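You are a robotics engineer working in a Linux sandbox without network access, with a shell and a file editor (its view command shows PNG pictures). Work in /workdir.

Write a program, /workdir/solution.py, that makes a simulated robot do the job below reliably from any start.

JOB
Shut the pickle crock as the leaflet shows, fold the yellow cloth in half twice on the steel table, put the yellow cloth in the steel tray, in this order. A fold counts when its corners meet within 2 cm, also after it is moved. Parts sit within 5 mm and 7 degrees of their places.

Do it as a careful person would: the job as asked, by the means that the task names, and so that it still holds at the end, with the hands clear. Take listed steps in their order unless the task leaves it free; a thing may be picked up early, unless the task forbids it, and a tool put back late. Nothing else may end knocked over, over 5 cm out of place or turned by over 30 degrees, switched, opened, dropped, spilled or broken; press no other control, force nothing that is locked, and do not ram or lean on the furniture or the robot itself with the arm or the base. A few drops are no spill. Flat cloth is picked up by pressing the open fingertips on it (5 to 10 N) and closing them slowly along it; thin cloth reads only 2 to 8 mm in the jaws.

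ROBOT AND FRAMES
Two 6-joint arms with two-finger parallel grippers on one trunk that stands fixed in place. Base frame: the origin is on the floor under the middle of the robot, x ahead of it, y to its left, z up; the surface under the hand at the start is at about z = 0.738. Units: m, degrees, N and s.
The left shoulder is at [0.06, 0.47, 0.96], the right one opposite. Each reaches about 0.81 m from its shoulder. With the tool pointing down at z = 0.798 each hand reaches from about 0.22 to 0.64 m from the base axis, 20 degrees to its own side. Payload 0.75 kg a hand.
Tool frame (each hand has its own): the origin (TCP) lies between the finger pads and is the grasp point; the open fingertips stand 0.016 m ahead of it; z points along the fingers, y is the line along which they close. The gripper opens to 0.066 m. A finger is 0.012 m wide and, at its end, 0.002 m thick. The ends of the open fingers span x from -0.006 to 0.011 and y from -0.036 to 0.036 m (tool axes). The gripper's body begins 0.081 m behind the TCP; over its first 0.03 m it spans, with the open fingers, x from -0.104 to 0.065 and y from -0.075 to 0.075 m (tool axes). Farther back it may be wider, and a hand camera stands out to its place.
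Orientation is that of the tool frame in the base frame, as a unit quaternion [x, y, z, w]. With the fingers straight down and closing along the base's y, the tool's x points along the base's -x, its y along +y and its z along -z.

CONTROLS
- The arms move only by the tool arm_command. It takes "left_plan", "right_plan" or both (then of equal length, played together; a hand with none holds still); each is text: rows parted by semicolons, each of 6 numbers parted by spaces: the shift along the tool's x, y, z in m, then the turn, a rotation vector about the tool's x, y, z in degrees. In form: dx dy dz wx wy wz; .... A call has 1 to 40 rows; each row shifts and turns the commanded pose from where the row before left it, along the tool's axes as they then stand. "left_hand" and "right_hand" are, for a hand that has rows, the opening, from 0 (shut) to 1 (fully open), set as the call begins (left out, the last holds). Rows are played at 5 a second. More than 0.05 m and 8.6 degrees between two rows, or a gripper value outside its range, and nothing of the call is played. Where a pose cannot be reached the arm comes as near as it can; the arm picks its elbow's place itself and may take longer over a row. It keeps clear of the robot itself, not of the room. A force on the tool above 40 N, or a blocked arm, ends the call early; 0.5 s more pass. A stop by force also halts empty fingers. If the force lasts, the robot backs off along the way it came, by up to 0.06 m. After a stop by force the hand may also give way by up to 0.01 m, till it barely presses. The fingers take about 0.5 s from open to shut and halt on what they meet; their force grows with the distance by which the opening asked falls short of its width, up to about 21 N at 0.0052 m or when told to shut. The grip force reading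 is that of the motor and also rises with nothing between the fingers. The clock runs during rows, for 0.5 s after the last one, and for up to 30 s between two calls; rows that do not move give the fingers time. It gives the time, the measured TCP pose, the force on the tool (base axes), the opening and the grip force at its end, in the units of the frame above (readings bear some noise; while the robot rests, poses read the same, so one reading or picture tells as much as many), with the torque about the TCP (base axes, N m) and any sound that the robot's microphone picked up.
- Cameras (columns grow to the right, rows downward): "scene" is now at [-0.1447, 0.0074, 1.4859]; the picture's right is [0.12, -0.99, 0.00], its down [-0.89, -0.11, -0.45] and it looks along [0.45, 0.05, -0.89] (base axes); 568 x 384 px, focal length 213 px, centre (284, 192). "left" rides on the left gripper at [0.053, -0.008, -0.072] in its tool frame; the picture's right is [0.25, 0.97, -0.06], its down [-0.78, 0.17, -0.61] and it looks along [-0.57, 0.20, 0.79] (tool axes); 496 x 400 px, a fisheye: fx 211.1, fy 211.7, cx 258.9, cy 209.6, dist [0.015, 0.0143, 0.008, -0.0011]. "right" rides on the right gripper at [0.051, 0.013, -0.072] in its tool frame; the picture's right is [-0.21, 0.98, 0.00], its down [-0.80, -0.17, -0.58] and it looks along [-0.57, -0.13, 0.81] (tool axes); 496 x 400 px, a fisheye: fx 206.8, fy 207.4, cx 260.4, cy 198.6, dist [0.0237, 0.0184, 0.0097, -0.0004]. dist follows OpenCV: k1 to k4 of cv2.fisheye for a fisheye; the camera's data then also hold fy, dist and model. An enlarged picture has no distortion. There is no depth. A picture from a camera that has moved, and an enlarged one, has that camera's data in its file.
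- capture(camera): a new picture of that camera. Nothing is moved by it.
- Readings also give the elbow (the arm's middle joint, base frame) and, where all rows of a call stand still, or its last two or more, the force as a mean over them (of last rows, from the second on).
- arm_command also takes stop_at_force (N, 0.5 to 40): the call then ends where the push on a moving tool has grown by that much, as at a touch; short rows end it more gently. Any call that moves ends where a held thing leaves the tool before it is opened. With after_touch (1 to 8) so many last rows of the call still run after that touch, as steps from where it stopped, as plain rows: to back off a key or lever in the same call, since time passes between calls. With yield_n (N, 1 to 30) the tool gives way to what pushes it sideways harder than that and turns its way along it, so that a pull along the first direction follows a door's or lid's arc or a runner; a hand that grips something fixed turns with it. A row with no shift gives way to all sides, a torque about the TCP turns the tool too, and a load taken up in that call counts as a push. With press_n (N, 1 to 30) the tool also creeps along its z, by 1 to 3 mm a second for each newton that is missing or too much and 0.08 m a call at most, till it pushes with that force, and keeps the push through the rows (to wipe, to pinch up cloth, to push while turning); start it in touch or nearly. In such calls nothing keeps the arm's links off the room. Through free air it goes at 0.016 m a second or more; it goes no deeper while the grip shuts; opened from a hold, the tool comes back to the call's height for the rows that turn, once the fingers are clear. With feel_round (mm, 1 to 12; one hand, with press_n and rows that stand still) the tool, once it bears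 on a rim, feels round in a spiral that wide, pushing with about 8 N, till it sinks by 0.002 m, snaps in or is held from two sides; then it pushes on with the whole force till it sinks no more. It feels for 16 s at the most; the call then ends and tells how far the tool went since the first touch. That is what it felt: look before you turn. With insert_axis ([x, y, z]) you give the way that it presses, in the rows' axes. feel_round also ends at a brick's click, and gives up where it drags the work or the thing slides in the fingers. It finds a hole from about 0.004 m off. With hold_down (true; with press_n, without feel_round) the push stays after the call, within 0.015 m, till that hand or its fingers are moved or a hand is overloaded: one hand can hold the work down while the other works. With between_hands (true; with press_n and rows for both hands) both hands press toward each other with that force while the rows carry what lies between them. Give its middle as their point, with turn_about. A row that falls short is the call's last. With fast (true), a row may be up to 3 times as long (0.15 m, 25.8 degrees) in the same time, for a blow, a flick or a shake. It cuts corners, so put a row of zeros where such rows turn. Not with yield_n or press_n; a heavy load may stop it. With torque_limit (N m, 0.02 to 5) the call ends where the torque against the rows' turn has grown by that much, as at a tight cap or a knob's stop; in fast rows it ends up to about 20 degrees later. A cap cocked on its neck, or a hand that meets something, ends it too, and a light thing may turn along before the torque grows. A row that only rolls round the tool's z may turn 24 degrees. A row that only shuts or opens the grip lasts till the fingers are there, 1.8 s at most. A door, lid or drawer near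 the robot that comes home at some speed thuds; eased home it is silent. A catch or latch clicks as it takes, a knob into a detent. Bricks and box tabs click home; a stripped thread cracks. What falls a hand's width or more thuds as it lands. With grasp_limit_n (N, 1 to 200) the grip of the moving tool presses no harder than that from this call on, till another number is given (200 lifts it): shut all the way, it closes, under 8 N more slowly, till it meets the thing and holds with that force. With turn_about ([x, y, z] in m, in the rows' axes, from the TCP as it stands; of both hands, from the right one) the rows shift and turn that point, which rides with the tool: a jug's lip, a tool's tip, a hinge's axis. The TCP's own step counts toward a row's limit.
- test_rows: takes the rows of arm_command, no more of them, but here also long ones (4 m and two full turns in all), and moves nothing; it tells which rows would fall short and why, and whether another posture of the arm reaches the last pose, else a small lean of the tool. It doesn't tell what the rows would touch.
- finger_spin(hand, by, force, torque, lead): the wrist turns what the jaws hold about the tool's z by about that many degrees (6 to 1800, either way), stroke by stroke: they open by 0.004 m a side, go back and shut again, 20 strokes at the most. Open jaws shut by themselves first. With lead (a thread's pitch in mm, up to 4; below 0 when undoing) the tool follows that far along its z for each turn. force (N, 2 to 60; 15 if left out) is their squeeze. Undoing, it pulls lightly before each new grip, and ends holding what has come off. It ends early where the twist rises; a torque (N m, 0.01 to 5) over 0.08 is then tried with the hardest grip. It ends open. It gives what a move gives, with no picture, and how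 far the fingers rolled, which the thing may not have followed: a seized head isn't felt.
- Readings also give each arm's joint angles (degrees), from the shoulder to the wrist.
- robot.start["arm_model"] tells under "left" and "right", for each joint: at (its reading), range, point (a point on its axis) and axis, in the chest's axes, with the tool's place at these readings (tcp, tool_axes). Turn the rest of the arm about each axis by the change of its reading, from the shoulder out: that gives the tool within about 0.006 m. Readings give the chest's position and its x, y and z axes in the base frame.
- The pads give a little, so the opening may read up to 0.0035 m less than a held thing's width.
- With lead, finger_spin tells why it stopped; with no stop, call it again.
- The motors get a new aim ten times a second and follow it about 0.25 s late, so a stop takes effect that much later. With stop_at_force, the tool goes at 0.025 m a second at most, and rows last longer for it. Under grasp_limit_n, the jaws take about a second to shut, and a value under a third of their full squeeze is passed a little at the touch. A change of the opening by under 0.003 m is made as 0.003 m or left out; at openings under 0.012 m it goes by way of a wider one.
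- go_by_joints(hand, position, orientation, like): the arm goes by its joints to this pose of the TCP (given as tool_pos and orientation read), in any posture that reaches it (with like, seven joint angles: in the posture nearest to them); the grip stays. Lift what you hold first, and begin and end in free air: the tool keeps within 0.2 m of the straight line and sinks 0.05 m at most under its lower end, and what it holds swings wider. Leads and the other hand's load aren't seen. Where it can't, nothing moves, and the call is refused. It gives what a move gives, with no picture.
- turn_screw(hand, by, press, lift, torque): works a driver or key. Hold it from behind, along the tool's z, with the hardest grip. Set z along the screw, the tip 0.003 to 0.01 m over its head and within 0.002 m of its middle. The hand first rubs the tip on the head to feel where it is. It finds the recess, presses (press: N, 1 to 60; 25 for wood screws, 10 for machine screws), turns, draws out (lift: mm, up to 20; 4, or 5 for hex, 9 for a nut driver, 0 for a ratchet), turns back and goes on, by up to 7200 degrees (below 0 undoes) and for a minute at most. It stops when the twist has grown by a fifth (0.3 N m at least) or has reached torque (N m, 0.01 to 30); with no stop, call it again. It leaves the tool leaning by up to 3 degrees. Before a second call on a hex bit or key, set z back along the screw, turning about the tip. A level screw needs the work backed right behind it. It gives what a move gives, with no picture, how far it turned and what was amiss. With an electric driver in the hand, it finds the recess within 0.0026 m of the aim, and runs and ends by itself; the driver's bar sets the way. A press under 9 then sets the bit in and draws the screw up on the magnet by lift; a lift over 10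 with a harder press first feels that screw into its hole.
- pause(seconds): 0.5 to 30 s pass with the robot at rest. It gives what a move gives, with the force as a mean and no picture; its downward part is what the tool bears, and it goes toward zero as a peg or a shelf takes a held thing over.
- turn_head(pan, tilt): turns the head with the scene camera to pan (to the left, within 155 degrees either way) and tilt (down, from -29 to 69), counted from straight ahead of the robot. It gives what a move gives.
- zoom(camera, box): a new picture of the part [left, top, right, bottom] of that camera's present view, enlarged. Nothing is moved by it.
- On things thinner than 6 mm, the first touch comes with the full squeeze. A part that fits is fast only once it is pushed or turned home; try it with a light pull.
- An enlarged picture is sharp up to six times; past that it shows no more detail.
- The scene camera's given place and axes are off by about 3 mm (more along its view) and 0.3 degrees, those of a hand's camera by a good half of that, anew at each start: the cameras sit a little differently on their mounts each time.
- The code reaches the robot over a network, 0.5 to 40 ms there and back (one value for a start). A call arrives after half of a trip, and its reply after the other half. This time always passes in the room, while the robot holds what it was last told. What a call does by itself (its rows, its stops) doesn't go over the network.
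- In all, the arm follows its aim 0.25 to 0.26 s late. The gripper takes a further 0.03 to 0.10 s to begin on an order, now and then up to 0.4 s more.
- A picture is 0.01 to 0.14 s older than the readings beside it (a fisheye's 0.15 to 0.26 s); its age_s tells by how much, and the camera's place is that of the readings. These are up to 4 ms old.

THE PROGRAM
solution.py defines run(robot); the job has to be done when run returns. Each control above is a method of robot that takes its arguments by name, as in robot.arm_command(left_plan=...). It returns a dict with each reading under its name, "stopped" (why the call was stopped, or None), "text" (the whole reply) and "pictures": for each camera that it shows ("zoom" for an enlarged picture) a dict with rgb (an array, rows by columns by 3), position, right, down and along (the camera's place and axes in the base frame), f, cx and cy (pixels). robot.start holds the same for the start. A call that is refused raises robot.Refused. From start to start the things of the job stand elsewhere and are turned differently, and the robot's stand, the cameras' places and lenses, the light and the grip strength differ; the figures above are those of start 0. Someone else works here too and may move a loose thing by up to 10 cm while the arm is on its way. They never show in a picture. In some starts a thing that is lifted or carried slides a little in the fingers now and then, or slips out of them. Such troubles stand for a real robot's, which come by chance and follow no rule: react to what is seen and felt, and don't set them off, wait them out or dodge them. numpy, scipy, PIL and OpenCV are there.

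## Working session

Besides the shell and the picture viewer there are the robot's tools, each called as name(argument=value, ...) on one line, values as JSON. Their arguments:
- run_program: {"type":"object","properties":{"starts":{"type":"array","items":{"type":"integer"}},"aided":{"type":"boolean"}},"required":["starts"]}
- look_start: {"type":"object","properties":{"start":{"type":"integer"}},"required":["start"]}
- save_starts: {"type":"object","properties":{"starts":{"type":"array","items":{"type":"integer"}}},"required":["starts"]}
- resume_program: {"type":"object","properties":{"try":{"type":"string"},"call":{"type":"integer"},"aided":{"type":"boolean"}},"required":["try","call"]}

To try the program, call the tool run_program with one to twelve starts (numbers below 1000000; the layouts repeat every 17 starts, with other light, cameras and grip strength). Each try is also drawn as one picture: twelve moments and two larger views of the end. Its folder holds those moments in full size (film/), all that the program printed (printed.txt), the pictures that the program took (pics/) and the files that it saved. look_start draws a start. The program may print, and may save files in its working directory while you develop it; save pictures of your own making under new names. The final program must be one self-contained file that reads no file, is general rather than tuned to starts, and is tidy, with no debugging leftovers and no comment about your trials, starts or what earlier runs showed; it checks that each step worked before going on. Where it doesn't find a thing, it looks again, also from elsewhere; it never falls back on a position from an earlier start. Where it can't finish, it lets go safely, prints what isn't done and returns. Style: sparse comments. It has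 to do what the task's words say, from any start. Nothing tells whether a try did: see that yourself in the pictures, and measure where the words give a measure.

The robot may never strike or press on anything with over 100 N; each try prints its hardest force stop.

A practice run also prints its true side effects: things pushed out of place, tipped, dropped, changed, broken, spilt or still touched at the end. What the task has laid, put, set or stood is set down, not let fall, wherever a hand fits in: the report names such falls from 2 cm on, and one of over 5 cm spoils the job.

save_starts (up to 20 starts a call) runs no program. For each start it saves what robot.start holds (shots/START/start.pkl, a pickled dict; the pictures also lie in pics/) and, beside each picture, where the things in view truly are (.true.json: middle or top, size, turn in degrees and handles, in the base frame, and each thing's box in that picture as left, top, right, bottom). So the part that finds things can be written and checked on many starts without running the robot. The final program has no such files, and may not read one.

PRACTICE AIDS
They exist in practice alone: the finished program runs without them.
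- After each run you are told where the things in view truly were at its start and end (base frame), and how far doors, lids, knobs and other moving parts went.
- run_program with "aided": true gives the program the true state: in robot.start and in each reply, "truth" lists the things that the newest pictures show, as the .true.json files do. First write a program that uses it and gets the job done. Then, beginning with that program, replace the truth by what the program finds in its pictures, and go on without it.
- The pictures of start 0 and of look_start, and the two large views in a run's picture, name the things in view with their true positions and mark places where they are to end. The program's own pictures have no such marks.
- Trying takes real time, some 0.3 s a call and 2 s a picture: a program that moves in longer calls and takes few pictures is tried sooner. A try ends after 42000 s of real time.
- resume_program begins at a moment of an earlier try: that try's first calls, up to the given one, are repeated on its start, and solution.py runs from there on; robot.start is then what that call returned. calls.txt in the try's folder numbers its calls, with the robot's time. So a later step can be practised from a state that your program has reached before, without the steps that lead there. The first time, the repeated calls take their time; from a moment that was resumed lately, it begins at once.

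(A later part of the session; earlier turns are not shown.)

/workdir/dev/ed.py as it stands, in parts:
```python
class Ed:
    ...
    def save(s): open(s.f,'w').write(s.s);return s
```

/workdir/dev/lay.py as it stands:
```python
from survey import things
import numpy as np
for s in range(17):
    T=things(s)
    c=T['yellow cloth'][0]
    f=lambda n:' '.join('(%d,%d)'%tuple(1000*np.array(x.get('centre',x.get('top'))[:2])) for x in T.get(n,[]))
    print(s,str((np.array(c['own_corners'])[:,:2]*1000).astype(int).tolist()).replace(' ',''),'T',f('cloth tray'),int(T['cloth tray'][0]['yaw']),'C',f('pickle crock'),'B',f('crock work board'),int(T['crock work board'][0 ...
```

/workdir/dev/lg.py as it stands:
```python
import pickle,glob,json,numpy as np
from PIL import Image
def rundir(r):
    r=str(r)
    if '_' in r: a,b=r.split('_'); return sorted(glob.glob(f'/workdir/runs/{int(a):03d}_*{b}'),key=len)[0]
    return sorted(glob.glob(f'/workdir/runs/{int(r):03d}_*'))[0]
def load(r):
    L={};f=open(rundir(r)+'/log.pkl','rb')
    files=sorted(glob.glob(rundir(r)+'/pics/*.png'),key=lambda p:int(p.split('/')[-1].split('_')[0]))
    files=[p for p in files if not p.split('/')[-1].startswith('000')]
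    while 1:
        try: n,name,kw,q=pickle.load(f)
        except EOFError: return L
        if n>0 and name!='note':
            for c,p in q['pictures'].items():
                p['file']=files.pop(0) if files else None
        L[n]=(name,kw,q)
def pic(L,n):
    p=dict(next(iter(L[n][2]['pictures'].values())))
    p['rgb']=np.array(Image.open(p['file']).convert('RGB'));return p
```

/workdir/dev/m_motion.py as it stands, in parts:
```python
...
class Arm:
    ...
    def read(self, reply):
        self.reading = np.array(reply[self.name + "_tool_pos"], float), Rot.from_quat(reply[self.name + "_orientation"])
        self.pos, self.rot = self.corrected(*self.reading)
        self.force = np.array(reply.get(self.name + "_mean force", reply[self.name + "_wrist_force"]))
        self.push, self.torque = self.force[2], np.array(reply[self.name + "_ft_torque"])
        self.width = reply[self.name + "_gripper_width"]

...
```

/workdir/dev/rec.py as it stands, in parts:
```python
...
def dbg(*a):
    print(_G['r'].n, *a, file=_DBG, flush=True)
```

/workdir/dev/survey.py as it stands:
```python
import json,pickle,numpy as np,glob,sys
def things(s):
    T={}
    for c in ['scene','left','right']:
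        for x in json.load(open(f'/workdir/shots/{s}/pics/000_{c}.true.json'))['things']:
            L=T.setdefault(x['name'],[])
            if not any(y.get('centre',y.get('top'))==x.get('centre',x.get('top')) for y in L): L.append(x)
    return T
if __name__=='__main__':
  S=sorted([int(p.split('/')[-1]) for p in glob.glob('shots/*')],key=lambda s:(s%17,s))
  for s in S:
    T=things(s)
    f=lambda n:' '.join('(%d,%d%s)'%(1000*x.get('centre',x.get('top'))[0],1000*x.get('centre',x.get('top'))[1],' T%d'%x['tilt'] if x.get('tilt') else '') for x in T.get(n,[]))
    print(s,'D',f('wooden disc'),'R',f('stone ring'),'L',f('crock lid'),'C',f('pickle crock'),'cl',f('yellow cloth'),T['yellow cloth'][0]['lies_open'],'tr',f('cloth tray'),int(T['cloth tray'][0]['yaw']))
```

```bash
cd /workdir/dev; cat > a40.py <<'E'
import sys,re,os
from lg import *
from scipy.spatial.transform import Rotation as Rot
np.set_printoptions(linewidth=200,precision=1,suppress=True)
def C(L,n):
    while not any(t['name']=='yellow cloth' for t in L[n][2].get('truth') or []): n-=1
    return np.array([t for t in L[n][2]['truth'] if t['name']=='yellow cloth'][0]['own_corners'])*1000
if __name__=='__main__':
  R=[]
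  for d in sorted(glob.glob('/workdir/runs/0*')):
    run=int(d.split('/')[-1][:3])
    if not int(sys.argv[1])<=run<=int(sys.argv[2]) or not os.path.exists(d+'/dbg.txt'): continue
    s=d.split('start')[-1];D=[l.split() for l in open(d+'/dbg.txt')]
    H=[i for i,l in enumerate(D) if l[1]=='hang']
    if not H: continue
    L=load(f'{run}_start{s}')
    for i in H:
        n=int(D[i][0]);h=C(L,n)
        if h[:,2].max()>880: continue
        k=n
        while not(L[k][0]=='arm_command' and L[k][2]['left_gripper_width']>.04): k-=1
        m=k
        while L[m+1][1].get('left_hand') is not None: m+=1
        j=k
        while L[j][0]=='arm_command': j-=1
        a,b=C(L,j),C(L,m);e=n
        while e+1 in L and not (L[e][0]=='arm_command' and L[e][2]['left_gripper_width']>.02): e+=1
        f=C(L,e)
        if np.linalg.norm(a[0]-a[3])<280 or a[0,0]>a[3,0]: continue
        for hand,(p,q) in(('left',(0,3)),('right',(1,2))):
            u=(a[q]-a[p]);u/=np.linalg.norm(u);tip=lambda n:np.array(L[n][2][hand+'_tool_pos'])*1000+Rot.from_quat(L[n][2][hand+'_orientation']).apply([0,0,16])
            R.append((run,int(s),hand=='left',(tip(k)-(a[p]+a[q])/2)@u,(tip(m)-tip(k))@u,(b[p]-a[p])@u,-(b[q]-a[q])@u,h[p,2]-h[q,2],f[q,0]-f[p,0],f[q,1]-f[p,1],L[n-1][2][hand+'_gripper_width']*1000,np.linalg.norm(a[q]-a[p])))
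  R=np.array(R);np.save('/tmp/f1.npy',R)
  for a,b in zip(R[::2],R[1::2]): print('%d s%-2d'%tuple(a[:2]),*['%4.0f'%v for v in a[3:10]],'%4.1f'%a[10],' |',*['%4.0f'%v for v in b[3:10]],'%4.1f'%b[10])
E
python a40.py 54 61
```

```text
54 s0    -1    1   16   16   -1   10    4  2.2  |    0   -1   21   20    2    4    2  2.2
54 s1    -2    0   14   18  -10   13    8  2.0  |   -0   -1   23   -3   35  -21    8  2.0
54 s10   -5    1   28   27   15    1    1  2.3  |   -3    0   14   20    1    7   -1  2.1
54 s12   -5    2   13   18   -1    7    5  2.0  |   -3    0   19   18    1    6    1  2.0
54 s13    0    1   16   15   -2    5    7  2.0  |   -5    1   32   24   -1    4   -5  2.0
54 s14   -2    1   17   19    0    3    1  2.0  |   -2   -1   18   23    1    2    0  2.0
54 s15    1    1   22   15    0    6    2  2.0  |    1   -0   19   21    0    5   -1  2.0
54 s16   -3    0   16   16   -1   13    4  2.0  |   -0    0   18   21    2    6    3  1.9
54 s2    -5    1   18   15    9    0    5  1.9  |   -1    1   17   18    1    5    1  1.9
54 s3     2    1   40   34   11   -3  -13  2.1  |   -5   -1   10   23    1    2    0  1.8
54 s4    -2    0   15   17   -2    4    4  1.9  |    2   -1   18   20    1    4   -1  1.9
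54 s8    -4   -0   35   20   18  -13   -4  2.1  |    2   -0   19   18   -1    4   -8  1.8
55 s0    -1    1   16   18   -1   10    4  2.2  |    2   -0   23   18    0    7    1  1.9
55 s11   -4    1   15   18   -1    8    4  2.0  |    4   -1   23   17    3    5    0  2.0
55 s13   -0    2   18   16   -1    5    5  2.0  |   -3   -0   16   22    2    0    1  2.0
55 s14   -3    2   18   18   -1    3    0  2.0  |    0    0   22   19    0    2    0  2.0
55 s16   -3   -1   16   17   -1    9    4  1.8  |   -1   -0   16   23    1    5    2  1.8
55 s3     3    2   23   11   -1    4    3  1.8  |   -4   -0   13   24    0    4   -1  1.8
55 s4    -1   -0   16   18   -1    4    3  1.9  |    4   -1   21   19    1    3   -1  1.9
55 s5    -1    0   17   18   -1    6    4  1.9  |   -2    0   21   19    2    3    1  1.9
55 s6    -6    1   17   23    2   18   -3  2.0  |   -3   -0   19   23    1    1    0  2.0
55 s7    -3    2   35   18   20  -16   -7  2.4  |   -0   -0   16   21   -1    8   -8  2.0
55 s8    -2    1   17   20    0    3    2  2.0  |    1    1   24   15    0    7    0  1.8
55 s9    -3    0   17   17   -3   10    3  1.8  |   -1    2   21   17    2    1    2  1.8
59 s0    -1   -0   14   19   -1   10    6  2.2  |    0   -1   20   20    1    4    3  2.2
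59 s10   -5    1   14   19   20   -7   -3  2.1  |    1   -1   19   19   -2    9   -7  2.1
59 s11   -4    0   30   20   27  -16   -5  2.0  |    3   -1   20   17   -1    6   -7  2.0
59 s13    0    0   16   18   -1    3    3  1.9  |   -3    1   19   22    1    3    0  2.0
59 s14   -3    2   19   18    0    3    0  2.0  |   -1    0   20   20    1    4   -2  2.0
59 s16   -5    1   15   17   -1    5    4  1.8  |   -1    0   15   20    1    4    1  2.0
59 s3     3    1   22   13    0    3    2  1.8  |   -5    1   15   24    1    3   -1  1.8
59 s4    -2    1   16   18   -2    5    2  1.9  |    5   -0   22   17    0    4   -1  1.9
59 s5    -1    1   15   16   -1    5    3  1.9  |   -4    1   17   22    2    5    2  2.3
59 s6    -5   -0   17   20    2   10   -6  2.0  |   -2    0   20   21    2    1    1  2.0
59 s7    -4   -0   32   22   15   -9   -2  2.0  |    1    1   17   19    0    4   -5  2.0
59 s8    -4    0   14   21    0    5    3  2.0  |    1    1   23   17    1    2    1  1.8
60 s1     4    0   16   14   -9   12   -1  2.0  |   -8    0   15   25    3    7  -10  2.0
60 s10   -2    2   19   13    1    6    3  2.1  |   -1    0   17   23    2    6    1  2.1
60 s11   -5    1   31   21   17    1   -4  2.0  |    3   -1   20   16   -1    8   -4  2.0
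60 s13   -0    1   17   17   -1    6    3  1.9  |   -2    0   17   23    1    3    1  2.0
60 s14   -3    1   16   20   -1    4    1  2.0  |   -0    1   22   19    0    4   -1  2.0
60 s15   -0    1   19   18   -1    4    3  1.8  |    2    0   23   16    0    4    0  2.0
60 s3     1   -0   17   16    0    3    2  1.8  |   -1   -0   17   20    2    4   -1  1.8
60 s4    -3    1   14   20   -1    6    4  1.9  |    2    0   21   17    1    2    0  1.9
60 s7    -1    2   20   17    0    8    2  2.0  |    0    1   20   20    1    2    0  2.0
60 s8    -2    0   19   17    0   10    2  2.0  |    2    0   22   17    1    3    2  1.7
61 s17   -0    1   17   17   -1   10    5  2.1  |   -0    1   21   18    2    3    2  1.9
61 s18    0    0   25   22   17   -5  -13  1.9  |   -4    1   13   14    0    7  -17  1.9
61 s22   -5    1   17   17    0    2    0  2.3  |    0    0   22   18   -3    8   -4  2.3
61 s23   -5    1   27   18    7    4   -2  1.9  |   -4    0   14   23    1    6   -2  1.9
61 s24    3   -0   19   14   -1    4    2  1.9  |   -1    0   16   22    2    3    1  1.9
61 s25   -3    1   17   17   -1    5    3  2.0  |   -1    1   20   20    1    6    0  1.7
61 s26   -6    0   19   21   20  -11  -13  1.9  |    1    0   22   16   -1   10   -5  1.9
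61 s27   -6    1   12   19    0    4    3  1.8  |   -1    0   18   21    2    2    1  1.8
61 s28   -1    1   19   17   -1    5    2  2.0  |   -1    0   20   21    0    5    0  2.0
61 s29   -0    1   17   17    0    3    3  2.0  |    0   -1   21   18    0    5    0  2.0
```

```bash
cd /workdir/dev; python a40.py 22 61 >/dev/null; python - <<'E'
import numpy as np
R=np.load('/tmp/f1.npy');R=R[~np.isin(R[:,1]%17,(1,2))]
for lo,hi in((22,48),(49,61)):
  for h in(1,0):
    Q=R[(R[:,2]==h)&(R[:,0]>=lo)&(R[:,0]<=hi)];print(lo,'left' if h else 'right',len(Q))
    x=Q[:,3]+Q[:,4]/2
    for a in range(-10,10,2):
        m=(x>=a)&(x<a+2)
        if m.any(): print('  ',a,m.sum(),'near short',(Q[m,7]>7).sum(),'far short',(Q[m,7]<-7).sum(),'big intake',((Q[m,5]+Q[m,6])>45).sum(),end=';')
    g=(abs(Q[:,7])<5)&(Q[:,5]+Q[:,6]<45);e=(Q[g,5]-Q[g,6])/2-Q[g,3]-Q[g,4];print('\n  true-reading',e.mean().round(1),e.std().round(1),'reading',x.mean().round(1),x.std().round(1))
E
```

```text
22 left 0

  true-reading nan nan reading nan nan
22 right 0

  true-reading nan nan reading nan nan
49 left 52
   -6 12 near short 6 far short 0 big intake 4;   -4 11 near short 2 far short 0 big intake 2;   -2 15 near short 0 far short 0 big intake 0;   0 10 near short 0 far short 0 big intake 0;   2 4 near short 1 far short 0 big intake 1;
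  true-reading 0.7 1.4 reading -1.8 2.4
49 right 52
   -6 3 near short 0 far short 0 big intake 0;   -4 9 near short 0 far short 0 big intake 1;   -2 16 near short 0 far short 0 big intake 0;   0 16 near short 0 far short 0 big intake 0;   2 7 near short 0 far short 0 big intake 0;   4 1 near short 0 far short 0 big intake 0;
  true-reading -0.1 1.4 reading -0.4 2.2Traceback (most recent call last):
  File "/workdir/dev/a40.py", line 14, in <module>
    H=[i for i,l in enumerate(D) if l[1]=='hang']
                                    ~^^^
IndexError: list index out of range
<stdin>:10: RuntimeWarning: Mean of empty slice.
numpy/_core/_methods.py:144: RuntimeWarning: invalid value encountered in scalar divide
  ret = ret.dtype.type(ret / rcount)
numpy/_core/_methods.py:222: RuntimeWarning: Degrees of freedom <= 0 for slice
  ret = _var(a, axis=axis, dtype=dtype, out=out, ddof=ddof,
numpy/_core/_methods.py:180: RuntimeWarning: invalid value encountered in divide
  arrmean = um.true_divide(arrmean, div, out=arrmean,
numpy/_core/_methods.py:214: RuntimeWarning: invalid value encountered in scalar divide
  ret = ret.dtype.type(ret / rcount)
```

```bash
cd /workdir/dev; sed -i "s/if l\[1\]=='hang'/if l[1:2]==['hang']/" a40.py; python a40.py 49 61 >/dev/null; cat > a41.py <<'E'
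import numpy as np
R=np.load('/tmp/f1.npy');R=R[~np.isin(R[:,1]%17,(1,2))]
for h in(1,0):
    Q=R[(R[:,2]==h)];print('left' if h else 'right',len(Q))
    x=Q[:,3]+Q[:,4]/2
    for a in range(-10,10,2):
        m=(x>=a)&(x<a+2)
        if m.any(): print('  ',a,'n',m.sum(),'near',(Q[m,7]>7).sum(),'far',(Q[m,7]<-7).sum(),'big',((Q[m,5]+Q[m,6])>45).sum(),end=';')
    print()
E
python a41.py
```

```text
left 82
   -8 n 1 near 0 far 0 big 0;   -6 n 20 near 9 far 0 big 7;   -4 n 19 near 4 far 0 big 4;   -2 n 22 near 0 far 0 big 0;   0 n 16 near 0 far 0 big 0;   2 n 4 near 1 far 0 big 1;
right 82
   -6 n 4 near 0 far 0 big 0;   -4 n 16 near 0 far 0 big 1;   -2 n 22 near 0 far 0 big 0;   0 n 26 near 0 far 0 big 0;   2 n 13 near 0 far 0 big 0;   4 n 1 near 0 far 0 big 0;
```

```bash
cd /workdir/dev; python lay.py | cut -c1-220; ./d3 061 17 19 22 29 18 23| cut -c1-420
```

```text
0 [[290,163],[270,-233],[568,-244],[584,153]] T (464,-397) -103 C (525,335) B (423,291) -89 D (398,345) R (528,217) (599,233) L (320,242)
1 [[306,135],[509,-113],[602,-261],[603,138]] T (442,-417) -91 C (549,316) B (446,274) -90 D (422,330) R (445,195) (554,188) L (342,228)
2 [[287,134],[271,-264],[393,-135],[582,124]] T (421,-400) -85 C (533,304) B (429,266) -92 D (351,365) R (422,167) (685,168) L (323,223)
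3 [[351,224],[387,-171],[683,-141],[644,254]] T (548,-275) -81 C (553,429) B (454,379) -85 D (399,475) R (506,306) (570,290) L (355,323)
4 [[394,175],[422,-221],[719,-196],[687,200]] T (581,-352) -100 C (576,382) B (478,330) -85 D (449,383) R (465,249) (652,248) L (379,274)
5 [[312,130],[324,-267],[622,-254],[606,143]] T (458,-400) -92 C (526,334) B (426,285) -86 D (353,369) R (469,216) (568,213) L (326,231)
6 [[380,129],[412,-267],[709,-239],[676,150]] T (577,-367) -89 C (566,339) B (468,287) -84 D (354,387) R (524,215) (597,224) L (369,231)
7 [[332,136],[366,-259],[663,-231],[626,165]] T (502,-391) -77 C (555,336) B (456,285) -85 D (340,374) R (484,213) (572,192) L (357,229)
8 [[352,189],[342,-207],[640,-211],[647,186]] T (502,-330) -88 C (586,376) B (483,334) -90 D (459,389) R (471,257) (642,259) L (379,287)
9 [[296,83],[258,-312],[555,-337],[590,59]] T (423,-456) -94 C (552,239) B (446,207) -95 D (426,297) R (441,129) (627,124) L (338,170)
10 [[281,248],[319,-146],[615,-114],[574,281]] T (457,-294) -89 C (508,462) B (411,408) -83 D (352,491) R (457,341) (591,335) L (313,350)
11 [[315,163],[285,-232],[582,-251],[609,146]] T (466,-378) -105 C  B (477,297) -94 D (419,402) R (464,201) (698,210) L (370,258)
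12 [[313,261],[285,-135],[582,-153],[607,244]] T (449,-284) -106 C (600,421) B (493,390) -96 D (475,447) R (501,300) (732,301) L (385,355)
13 [[250,122],[263,-275],[561,-261],[544,136]] T (453,-405) -96 C (495,321) B (394,275) -88 D (327,364) R (470,175) (600,150) L (292,224)
14 [[251,197],[220,-198],[517,-218],[545,178]] T (372,-345) -84 C (527,359) B (422,323) -93 D (376,424) R (636,227) (467,240) L (315,282)
15 [[240,195],[259,-201],[556,-184],[535,213]] T (423,-313) -85 C (506,396) B (404,350) -88 D (378,405) R (437,264) (518,269) L (302,300)
16 [[376,194],[355,-202],[653,-215],[670,183]] T (503,-324) -89 C (627,373) B (523,333) -91 D (464,429) R (560,260) (733,344) L (418,288)
== 17 strip [4 -8 1] [-392 8 1] [-394 10 8] c [-2 6] trim [-1 0] [-2 0] pinch [6.9 10.5] [19 26] lifted [0 6 -2] [-3 15 14] c [5 3] seen [-2 -1] [-4 0] 
  111 over [-43 -18 14] swept [-25 1 10] [-14 5 18] 
  154 FOLD2 [2 -6] [-21 7] [-7 7] [3 7 13 1] 0.27 max 26 29 trim [0 -1] pinch [3.6] [12] out -14 0.44 
  221 TRAY [2 -3] [-23 13] [-11 9] [7 11 17 5] 0.25 max 30 32 [-7 6] 0
== 19 strip [5 3 1] [-346 9 1] [-348 13 1] c [1 5] trim [-2 5] [6 0] pinch [9.8 10.9] [19 22] lifted [-42 2 -20] [-6 13 8] 
  145 SETBACK the lower layer is not in the fingers strip [5 3 1] [-350 2 3] [-351 7 3] c [-4 -2] trim [-1 6] [6 0] 
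  158 STOP ["right hand out of reach, approached as far as the arm can: row 5 (row 5: the arm would meet the robot's body; short by 0.005 m and 0.0 degrees)"] 
  158 SETBACK a pose is out of reach strip [5 3 1] [-350 2 3] [-351 7 3] c [-4 -2] 
  167 SETBACK the cloth's edge is not where it was strip [5 3 1] [-350 2 3] [-351 7 3] c [-4 -2] edge_miss:1036 < <genexpr>:1042 < sight:1042 < hover:1053 < press:1059 < pinch:1086 < take_near_end:1203 < fold:1269 < persist:40 < main:1395 < run:1373 Setback("the cloth's edge is not where it was")
== 22 strip [0 -2 1] [-370 -6 1] [-366 4 4] c [47 13] trim [-2 4] [-9 0] pinch [11.8 6.5] [15 19] lifted [-76 -34 -42] [-52 13 20] 
  102 SETBACK the lower layer is not in the fingers strip [0 -2 1] [-375 -23 1] [-372 -6 4] c [46 18] trim [-1 2] [-7 -1] pinch [4.9 4.2] [16 19] lifted [-49 16 -3] [-60 24 2] c [57 4] seen [-5 -2] [-8 -1] 
  148 over [13 -26 14] swept [-21 -13 22] [3 0 15] 
  190 FOLD2 [1 -2] [0 -3] [6 4] [3 4 7 1] 0.25 max 9 10 trim [0 1] pinch [4.9] [7] out -27 0.82 
  248 TRAY [0 -1] [2 -11] [9 -1] [7 7 11 5] 0.24 max 12 13 [11 -7] 0
== 29 strip [3 -2 0] [-393 4 0] [-393 8 6] c [1 8] trim [-9 5] [3 0] pinch [11.2 6.4] [12 14] lifted [-48 1 -43] [-6 13 20] 
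  105 SETBACK the lower layer is not in the fingers strip [2 -2 0] [-395 -3 0] [-397 5 7] c [3 13] trim [-6 4] [5 0] pinch [5.2 4.] [19 12] lifted [-10 15 -7] [-7 17 22] c [0 5] seen [0 5] [-5 2] 
  157 over [-35 -17 19] swept [-39 2 23] [3 7 17] 
  206 FOLD2 [7 -5] [-3 8] [8 10] [2 4 11 0] 0.26 max 16 20 trim [0 -1] pinch [7.6] [2] out -21 0.49 
  276 TRAY [7 3] [1 -5] [9 -4] [6 7 16 4] 0.25 max 10 16 [0 5] 0
== 18 strip [-13 6 12] [-396 -3 8] [-379 4 15] c [-1 21] trim [-8 11] [4 0] pinch [2.7 2.3] [16 15] lifted [-2 9 6] [4 11 27] c [7 -1] seen [-2 17] [-6 0] 
  154 over [-46 -3 19] swept [-19 3 26] [-1 11 1] 
  197 FOLD2 [-15 8] [-4 10] [-2 12] [3 1 17 1] 0.26 max 17 20 trim [0 2] pinch [3.8] [13] out -23 0.68 
  266 TRAY [-11 14] [-4 9] [-1 10] [9 5 21 5] 0.25 max 18 18 [8 -2] 0
== 23 strip [-1 2 72] [-356 35 1] [-353 41 8] c [-1 7] trim [-4 4] [-1 0] pinch [4.6 10.6] [21 16] lifted [-3 11 -2] [-10 12 6] c [8 0] seen [-3 2] [-3 -1] 
  108 over [-34 -15 16] swept [-10 -6 24] [-1 3 21] 
  150 FOLD2 [-3 0] [3 -2] [6 5] [3 12 16 1] 0.25 max 10 16 trim [0 0] pinch [6.8] [7] out -14 0.54 
  209 TRAY [-4 1] [5 -14] [6 1] [7 16 21 5] 0.25 max 17 24 [-9 11] 0
```

```bash
cd /workdir/dev; cat > a42.py <<'E'
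from a40 import *
for d in sorted(glob.glob('/workdir/runs/0*')):
    run=int(d.split('/')[-1][:3])
    if not int(sys.argv[1])<=run<=int(sys.argv[2]) or not os.path.exists(d+'/dbg.txt'): continue
    s=d.split('start')[-1];D=[l.split() for l in open(d+'/dbg.txt')]
    H=[i for i,l in enumerate(D) if l[1:2]==['lifted']]
    if not H: continue
    L=load(f'{run}_start{s}')
    for i in H:
        n=int(D[i][0]);t=max(int(l[0]) for l in D[:i] if l[1]=='trim');k=max(int(l[0]) for l in D[:i] if l[1]=='press')
        m=k
        while L[m+1][1].get('left_hand') is not None: m+=1
        tip=lambda n,h:np.array(L[n][2][h+'_tool_pos'])*1000+Rot.from_quat(L[n][2][h+'_orientation']).apply([0,0,16])
        while L[t][0]!='arm_command': t-=1
        tr=list(map(int,re.findall(r'-?\d+',' '.join([l for l in D[:i] if l[1]=='trim'][-1][2:]))))
        a,b=C(L,t),C(L,m);F=[l for l in D[i:] if l[1] in('FOLD2','SETBACK')]
        print(run,'s%-2s'%s,'edge',int(a[2,0]-a[1,0]),'tip-edge %3.0f'%(tip(k,'left')[0]-min(a[1:3,0])),'slip',*['%3.0f'%(tip(m,h)-tip(k,h))[0] for h in('left','right')],'moved',(b-a)[[2,1,0],0].astype(int),
          'w',*['%4.1f'%(L[m+2][2][h+'_gripper_width']*1000) for h in('left','right')],' '.join([l for l in D[:i] if l[1]=='press'][-1][2:]),'tr',tr[0],tr[2],'F',*['%2.0f'%L[k][2][h+'_mean force'][2] for h in('left','right') if h+'_mean force' in L[k][2]],' '.join(F[0][1:9]).replace('[ ','[')[:28] if F else '')
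E
python a42.py 59 61
```

```text
Traceback (most recent call last):
  File "/workdir/dev/a42.py", line 18, in <module>
    'w',*['%4.1f'%(L[m+2][2][h+'_gripper_width']*1000) for h in('left','right')],' '.join([l for l in D[:i] if l[1]=='press'][-1][2:]),'tr',tr[0],tr[2],'F',*['%2.0f'%L[k][2][h+'_mean force'][2] for h in('left','right') if h+'_mean force' in L[k][2]],' '.join(F[0][1:9]).replace('[ ','[')[:28] if F else '')
                   ~~~~~~~~~^^^^^^^^^^^^^^^^^^^^
KeyError: 'left_gripper_width'
```

```bash
cd /workdir/dev; sed -i "s/L\[m+2\]\[2\]\[h+'_gripper_width'\]/L[n-1][2][h+'_gripper_width']/; s/while L\[m+1\]\[1\].get('left_hand') is not None: m+=1/while L[m+1][1].get('left_hand') is not None and L[m][1].get('left_hand')!=0: m+=1/" a42.py; python a42.py 59 61
```

```text
59 s0  edge 2 tip-edge  28 slip   0   0 moved [6 6 0] w  3.5 11.6 9 z0 r-2 z3 r-1 tr -3 2 F 13 11 FOLD2 [4 -8] [-2 6] [9 4]
59 s10 edge -7 tip-edge   9 slip   0   0 moved [4 5 0] w  2.7  4.6 15 z2 r-1 z3 r1 tr -2 -6 F  9 17 FOLD2 [-9 8] [-18 -6] [-3 1]
59 s11 edge -8 tip-edge  28 slip   0   0 moved [2 2 0] w  4.8  6.2 13 z-0 r-1 z2 r0 tr -4 -5 F 14 12 FOLD2 [-8 17] [-11 15] [-4 1
59 s13 edge 0 tip-edge  14 slip   0   0 moved [1 1 0] w  6.0  4.8 14 z5 r-0 z1 r0 tr 0 1 F 15 15 FOLD2 [1 -1] [-9 2] [-3 6]
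59 s14 edge -1 tip-edge  16 slip   0   0 moved [4 3 0] w  3.0  7.0 8 z3 r0 z-3 r-0 tr -7 1 F 16 14 FOLD2 [-1 -2] [-8 -8] [0 -4]
59 s16 edge 0 tip-edge  31 slip   0   0 moved [2 3 0] w  2.9  3.9 15 z2 r-0 z-1 r-1 tr 0 -4 F 15 15 FOLD2 [5 -3] [13 -8] [17 2]
59 s3  edge -1 tip-edge  18 slip   0   0 moved [6 5 0] w  8.0  6.6 10 z5 r-0 z-4 r0 tr -4 2 F 15 10 FOLD2 [1 -2] [-67 -102] [-12
59 s4  edge -1 tip-edge  17 slip   0   0 moved [9 7 0] w 10.6  6.2 7 z5 r-1 z-1 r-0 tr -6 5 F 16 12 SETBACK the lower layer is n
59 s4  edge 0 tip-edge  13 slip   0   0 moved [2 3 0] w 11.2 11.1 10 z4 r-1 z-2 r-1 tr -4 7 F 14  7 FOLD2 [2 -4] [-25 5] [-10 7]
59 s5  edge 1 tip-edge  25 slip   0   0 moved [4 5 0] w  4.9 10.3 11 z3 r-1 z-2 r0 tr -3 -2 F 15 18 FOLD2 [2 -1] [-12 -3] [-4 4]
59 s6  edge 1 tip-edge   8 slip   0   0 moved [5 6 0] w  3.7  9.9 10 z-0 r-1 z5 r-0 tr 1 0 F 12 10 FOLD2 [0 -5] [-15 7] [-3 2]
59 s7  edge -5 tip-edge  21 slip   0   0 moved [9 8 0] w  2.4  4.4 10 z1 r-2 z3 r0 tr -1 -1 F 14 16 FOLD2 [-5 5] [-25 3] [-3 7] 
59 s8  edge 1 tip-edge  22 slip   0   0 moved [3 4 0] w  3.9 10.1 12 z4 r-1 z2 r-0 tr -6 0 F 12 10 FOLD2 [1 -4] [-12 4] [-4 6]
60 s1  edge -10 tip-edge  22 slip  18  17 moved [35 23 -5] w  3.0 11.2 9 z2 r-1 z1 r-0 tr -7 4 F 17 12 FOLD2 [0 -10] [-10 -17] [4
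60 s10 edge 0 tip-edge   8 slip  20  13 moved [36 31 -1] w  7.3 11.2 11 z2 r-0 z2 r1 tr -1 -6 F 17 16 FOLD2 [3 -3] [-11 -29] [-1
60 s11 edge -6 tip-edge  28 slip  12  12 moved [33 25 -4] w  4.0  4.4 10 z0 r-1 z2 r1 tr -4 -5 F 18  8 FOLD2 [-4 2] [-3 1] [4 2] [
60 s13 edge 0 tip-edge  15 slip  17  15 moved [27 25  0] w  4.8  4.6 5 z5 r-1 z1 r0 tr -1 1 F 13 12 FOLD2 [1 -2] [-3 4] [2 6]
60 s14 edge 0 tip-edge  15 slip  19  16 moved [26 29  0] w 10.3  6.5 8 z4 r-1 z-3 r-1 tr -7 2 F 18 12 FOLD2 [1 -4] [-8 5] [4 2]
60 s15 edge 0 tip-edge  19 slip  17  12 moved [26 26  0] w 10.3  4.4 11 z4 r-1 z2 r0 tr -2 0 F 15 11 FOLD2 [1 -3] [-10 -4] [-1 1]
60 s3  edge -1 tip-edge  18 slip  18  15 moved [32 31 -2] w  8.0  4.6 16 z5 r-1 z-4 r-0 tr -5 0 F 15 12 FOLD2 [2 -3] [-2 2] [4 4]
60 s4  edge 0 tip-edge  14 slip  19  13 moved [33 28  0] w  5.0  3.9 12 z4 r-1 z-1 r-0 tr -4 8 F 16 11 FOLD2 [3 -5] [-6 7] [1
60 s7  edge -1 tip-edge  21 slip  16  15 moved [35 37  0] w  3.2  4.4 11 z1 r-3 z3 r-0 tr 0 -1 F 15 11 FOLD2 [1 -5] [-2 8] [6 5]
60 s8  edge 2 tip-edge  23 slip  19  16 moved [23 29  0] w  4.1  6.3 14 z4 r-1 z2 r-0 tr -5 1 F 14 11 FOLD2 [0 -7] [-13 7] [-3 9]
61 s17 edge 2 tip-edge  28 slip  16  19 moved [35 32 -4] w  6.9 10.5 8 z3 r-2 z4 r-1 tr -1 -2 F 17  8 FOLD2 [2 -6] [-21 7] [-7 7]
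61 s18 edge -17 tip-edge  23 slip  17  16 moved [33 21 -5] w  2.7  2.3 15 z-0 r-1 z-2 r-1 tr -8 4 F  9  8 FOLD2 [-15 8] [-4 10] [-2 12
61 s19 edge 2 tip-edge  23 slip  14  15 moved [28 28  0] w  9.8 10.9 11 z1 r-2 z1 r0 tr -2 6 F 13  8 SETBACK the lower layer is n
61 s22 edge -4 tip-edge  26 slip  16  15 moved [32 26  0] w 11.8  6.5 7 z1 r-1 z-1 r1 tr -2 -9 F 14 15 SETBACK the lower layer is n
61 s22 edge -3 tip-edge  26 slip  15  15 moved [31 17  0] w  4.9  4.6 11 z1 r-1 z-1 r1 tr -1 -7 F 15 12 FOLD2 [1 -2] [0 -3] [6
61 s23 edge -3 tip-edge  10 slip  17  14 moved [33 22 -2] w  4.6 10.6 13 z2 r-2 z4 r-0 tr -4 -1 F 17 10 FOLD2 [-3 0] [3 -2] [6 5]
61 s24 edge 0 tip-edge  17 slip  14  13 moved [24 25  0] w  4.2  4.7 15 z-1 r-3 z0 r2 tr -1 -6 F 13 13 FOLD2 [1 -3] [-8 3] [-3 7]
61 s25 edge 0 tip-edge  21 slip  17  13 moved [36 27  0] w  4.2  4.2 7 z-0 r-0 z0 r-1 tr -5 0 F 14 13 FOLD2 [2 -4] [3 -3] [7
61 s26 edge -5 tip-edge  17 slip  16  17 moved [36 31  3] w  2.8  2.2 17 z3 r-1 z-1 r1 tr 1 6 F 17 16 FOLD2 [-8 4] [5 -2] [5 9]
61 s27 edge 2 tip-edge  12 slip  16  10 moved [34 30 -7] w  3.5 10.0 16 z4 r0 z-4 r-0 tr 1 -5 F 12  9 FOLD2 [3 -2] [-3 1] [5 3]
61 s28 edge -1 tip-edge  25 slip  14  17 moved [33 31 -2] w  3.2  3.6 6 z1 r-1 z-1 r1 tr -3 -3 F 17 14 FOLD2 [2 -5] [4 -8] [
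61 s29 edge 0 tip-edge  11 slip  16  17 moved [25 27  0] w 11.2  6.4 14 z0 r-1 z-5 r-1 tr -9 3 F 17 10 SETBACK the lower layer is n
61 s29 edge 2 tip-edge  13 slip  14  15 moved [31 29 -7] w  5.2  4.0 16 z-0 r-0 z-5 r-1 tr -6 5 F  9 13 FOLD2 [7 -5] [-3 8] [8
```

```bash
cd /workdir/dev; cat > a43.py <<'E'
from a40 import *
for s in sys.argv[2:]:
    r=f'{sys.argv[1]}_start{s}';d=rundir(r);D=[l.split() for l in open(d+'/dbg.txt')]
    L=load(r)
    for i in [i for i,l in enumerate(D) if l[1:2]==['lifted']][:1]:
        k=max(int(l[0]) for l in D[:i] if l[1]=='press');n=int(D[i][0])
        ns=[j for j in range(k,n-1) if L[j][0]=='arm_command']
        for h in('left','right'):
            tip=lambda n:np.array(L[n][2][h+'_tool_pos'])*1000+Rot.from_quat(L[n][2][h+'_orientation']).apply([0,0,16])
            w=np.array([L[j][2][h+'_gripper_width']*1000 for j in ns]);x=np.array([tip(j)[0] for j in ns]);x-=x[0]
            print(s,h[0],'inner',*(x+(w-w[0])/2).round().astype(int),'w',*w[-4:].round(1),'Fz',*[round(L[j][2][h+'_wrist_force'][2]) for j in ns[:-2:2]],end='  ')
            if h=='left': print('C2-C1',*[int((C(L,j)[2]-C(L,j)[1])[0]) for j in ns],end=' || ')
        print()
E
python a43.py 61 17 19 22 23 24 25 26 27 28 29
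```

```text
17 l inner 0 -1 -3 -5 -4 -5 -4 -4 -3 -4 -4 w 7.1 7.1 6.9 6.9 Fz 16 15 14 16 15  C2-C1 2 2 1 3 -4 6 6 4 5 5 6 || 17 r inner 0 -2 -3 -3 -3 -3 -3 -2 1 2 2 w 10.5 10.5 10.5 10.5 Fz 8 6 7 7 6  
19 l inner 0 -5 -6 -9 -10 -9 -8 -7 -4 -4 -5 w 9.8 9.8 9.8 9.8 Fz 13 5 2 2 2  C2-C1 1 1 1 0 1 3 3 2 2 2 3 || 19 r inner 0 -2 -4 -7 -8 -8 -5 -5 -2 -2 -2 w 10.9 10.9 10.9 10.9 Fz 8 5 2 3 3  
22 l inner 0 -3 -4 -5 -4 -4 -3 -3 -1 -2 -2 w 11.8 11.8 11.8 11.8 Fz 15 18 14 16 16  C2-C1 -5 -4 -1 1 3 4 2 2 2 2 -5 || 22 r inner 0 -4 -6 -5 -6 -5 -5 -6 -4 -6 -5 w 6.5 6.5 6.5 6.5 Fz 16 16 14 12 15  
23 l inner 0 -2 -3 -4 -5 -5 -5 -6 -4 -6 -5 w 5.7 4.6 4.6 4.6 Fz 17 15 16 15 15  C2-C1 -3 -3 1 -1 0 1 5 7 8 8 8 || 23 r inner 0 -2 -2 -3 -5 -5 -6 -5 -4 -7 -6 w 10.6 10.6 10.6 10.6 Fz 9 9 10 10 9  
24 l inner 0 -5 -4 -5 -7 -7 -7 -6 -6 -8 -7 w 5.9 4.4 4.2 4.2 Fz 12 16 17 17 17  C2-C1 0 0 -2 -2 -3 -6 -6 -1 -1 4 3 || 24 r inner 0 -7 -6 -7 -7 -7 -6 -6 -5 -8 -8 w 7.0 7.0 4.7 4.7 Fz 14 12 13 13 14  
25 l inner 0 -2 -1 -1 -2 -2 -3 -2 -3 -4 -5 w 4.2 4.2 4.2 4.2 Fz 16 14 15 14 1  C2-C1 0 0 2 3 3 6 10 8 9 8 8 || 25 r inner 0 -2 -3 -4 -6 -5 -5 -6 -7 -8 -8 w 5.6 4.2 4.2 4.2 Fz 12 10 11 10 2  
26 l inner 0 -3 -6 -8 -7 -8 -7 -7 -6 -6 -6 w 5.6 2.8 2.8 2.8 Fz 17 2 2 3 1  C2-C1 -4 -2 2 1 0 2 5 2 0 1 1 || 26 r inner 0 -3 -5 -6 -7 -7 -6 -5 -5 -6 -6 w 5.9 2.2 2.2 2.2 Fz 16 2 2 2 2  
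27 l inner 0 -2 -2 -1 -2 -2 -1 -5 -5 -4 -5 w 5.6 3.5 3.5 3.4 Fz 12 8 9 5 1  C2-C1 2 1 1 5 13 12 10 9 6 6 6 || 27 r inner 0 -2 -4 -6 -7 -7 -8 -8 -7 -8 -7 w 10.0 10.0 10.0 10.0 Fz 10 9 10 4 2  
28 l inner 0 -3 -5 -4 -5 -4 -4 -5 -7 -7 -8 w 5.5 3.2 3.2 3.2 Fz 17 16 17 14 2  C2-C1 0 0 3 1 2 3 4 0 1 0 0 || 28 r inner 0 -3 -3 -4 -4 -5 -5 -3 -4 -5 -5 w 5.5 3.6 3.6 3.6 Fz 14 12 12 10 2  
29 l inner 0 -3 -4 -3 -4 -2 -3 -1 0 -2 -1 w 11.2 11.2 11.2 11.2 Fz 17 16 17 16 15  C2-C1 0 -1 2 0 -2 -3 -2 -2 -2 1 2 || 29 r inner 0 -2 -3 -4 -4 -4 -3 -2 -2 -4 -3 w 6.8 6.8 6.4 6.4 Fz 10 10 10 9 9  
```

```bash
cd /workdir/dev; cat show.py; python - <<'E'
from lg import *
L=load('061_start19');print([(n,L[n][1].get('camera')) for n in range(145,175) if n in L and L[n][0]=='zoom'])
E
```

```text
import sys
from lg import *; from mont import mont
# show.py cols scale run:n,n,n run:n..  (n may be a-b)
F=[]
for a in sys.argv[3:]:
    r,ns=a.split(':');L=load(r)
    for n in ns.split(','):
        lo,hi=(n.split('-')*2)[:2]
        F+=[next(iter(L[k][2]['pictures'].values()))['file'] for k in range(int(lo),int(hi)+1) if k in L and L[k][2]['pictures']]
mont(F,'/workdir/v/a.png',int(sys.argv[1]),float(sys.argv[2]))
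[(145, 'scene'), (150, 'scene'), (151, 'scene'), (152, 'scene'), (153, 'scene'), (156, 'left'), (157, 'right'), (160, 'scene'), (161, 'scene'), (162, 'scene'), (163, 'scene'), (166, 'left'), (167, 'right'), (169, 'scene'), (170, 'scene'), (171, 'scene'), (172, 'scene')]
```

```bash
cd /workdir/dev; python show.py 3 0.7 061_start19:145,152,156,157,166,167
```

```text
(no output)
```

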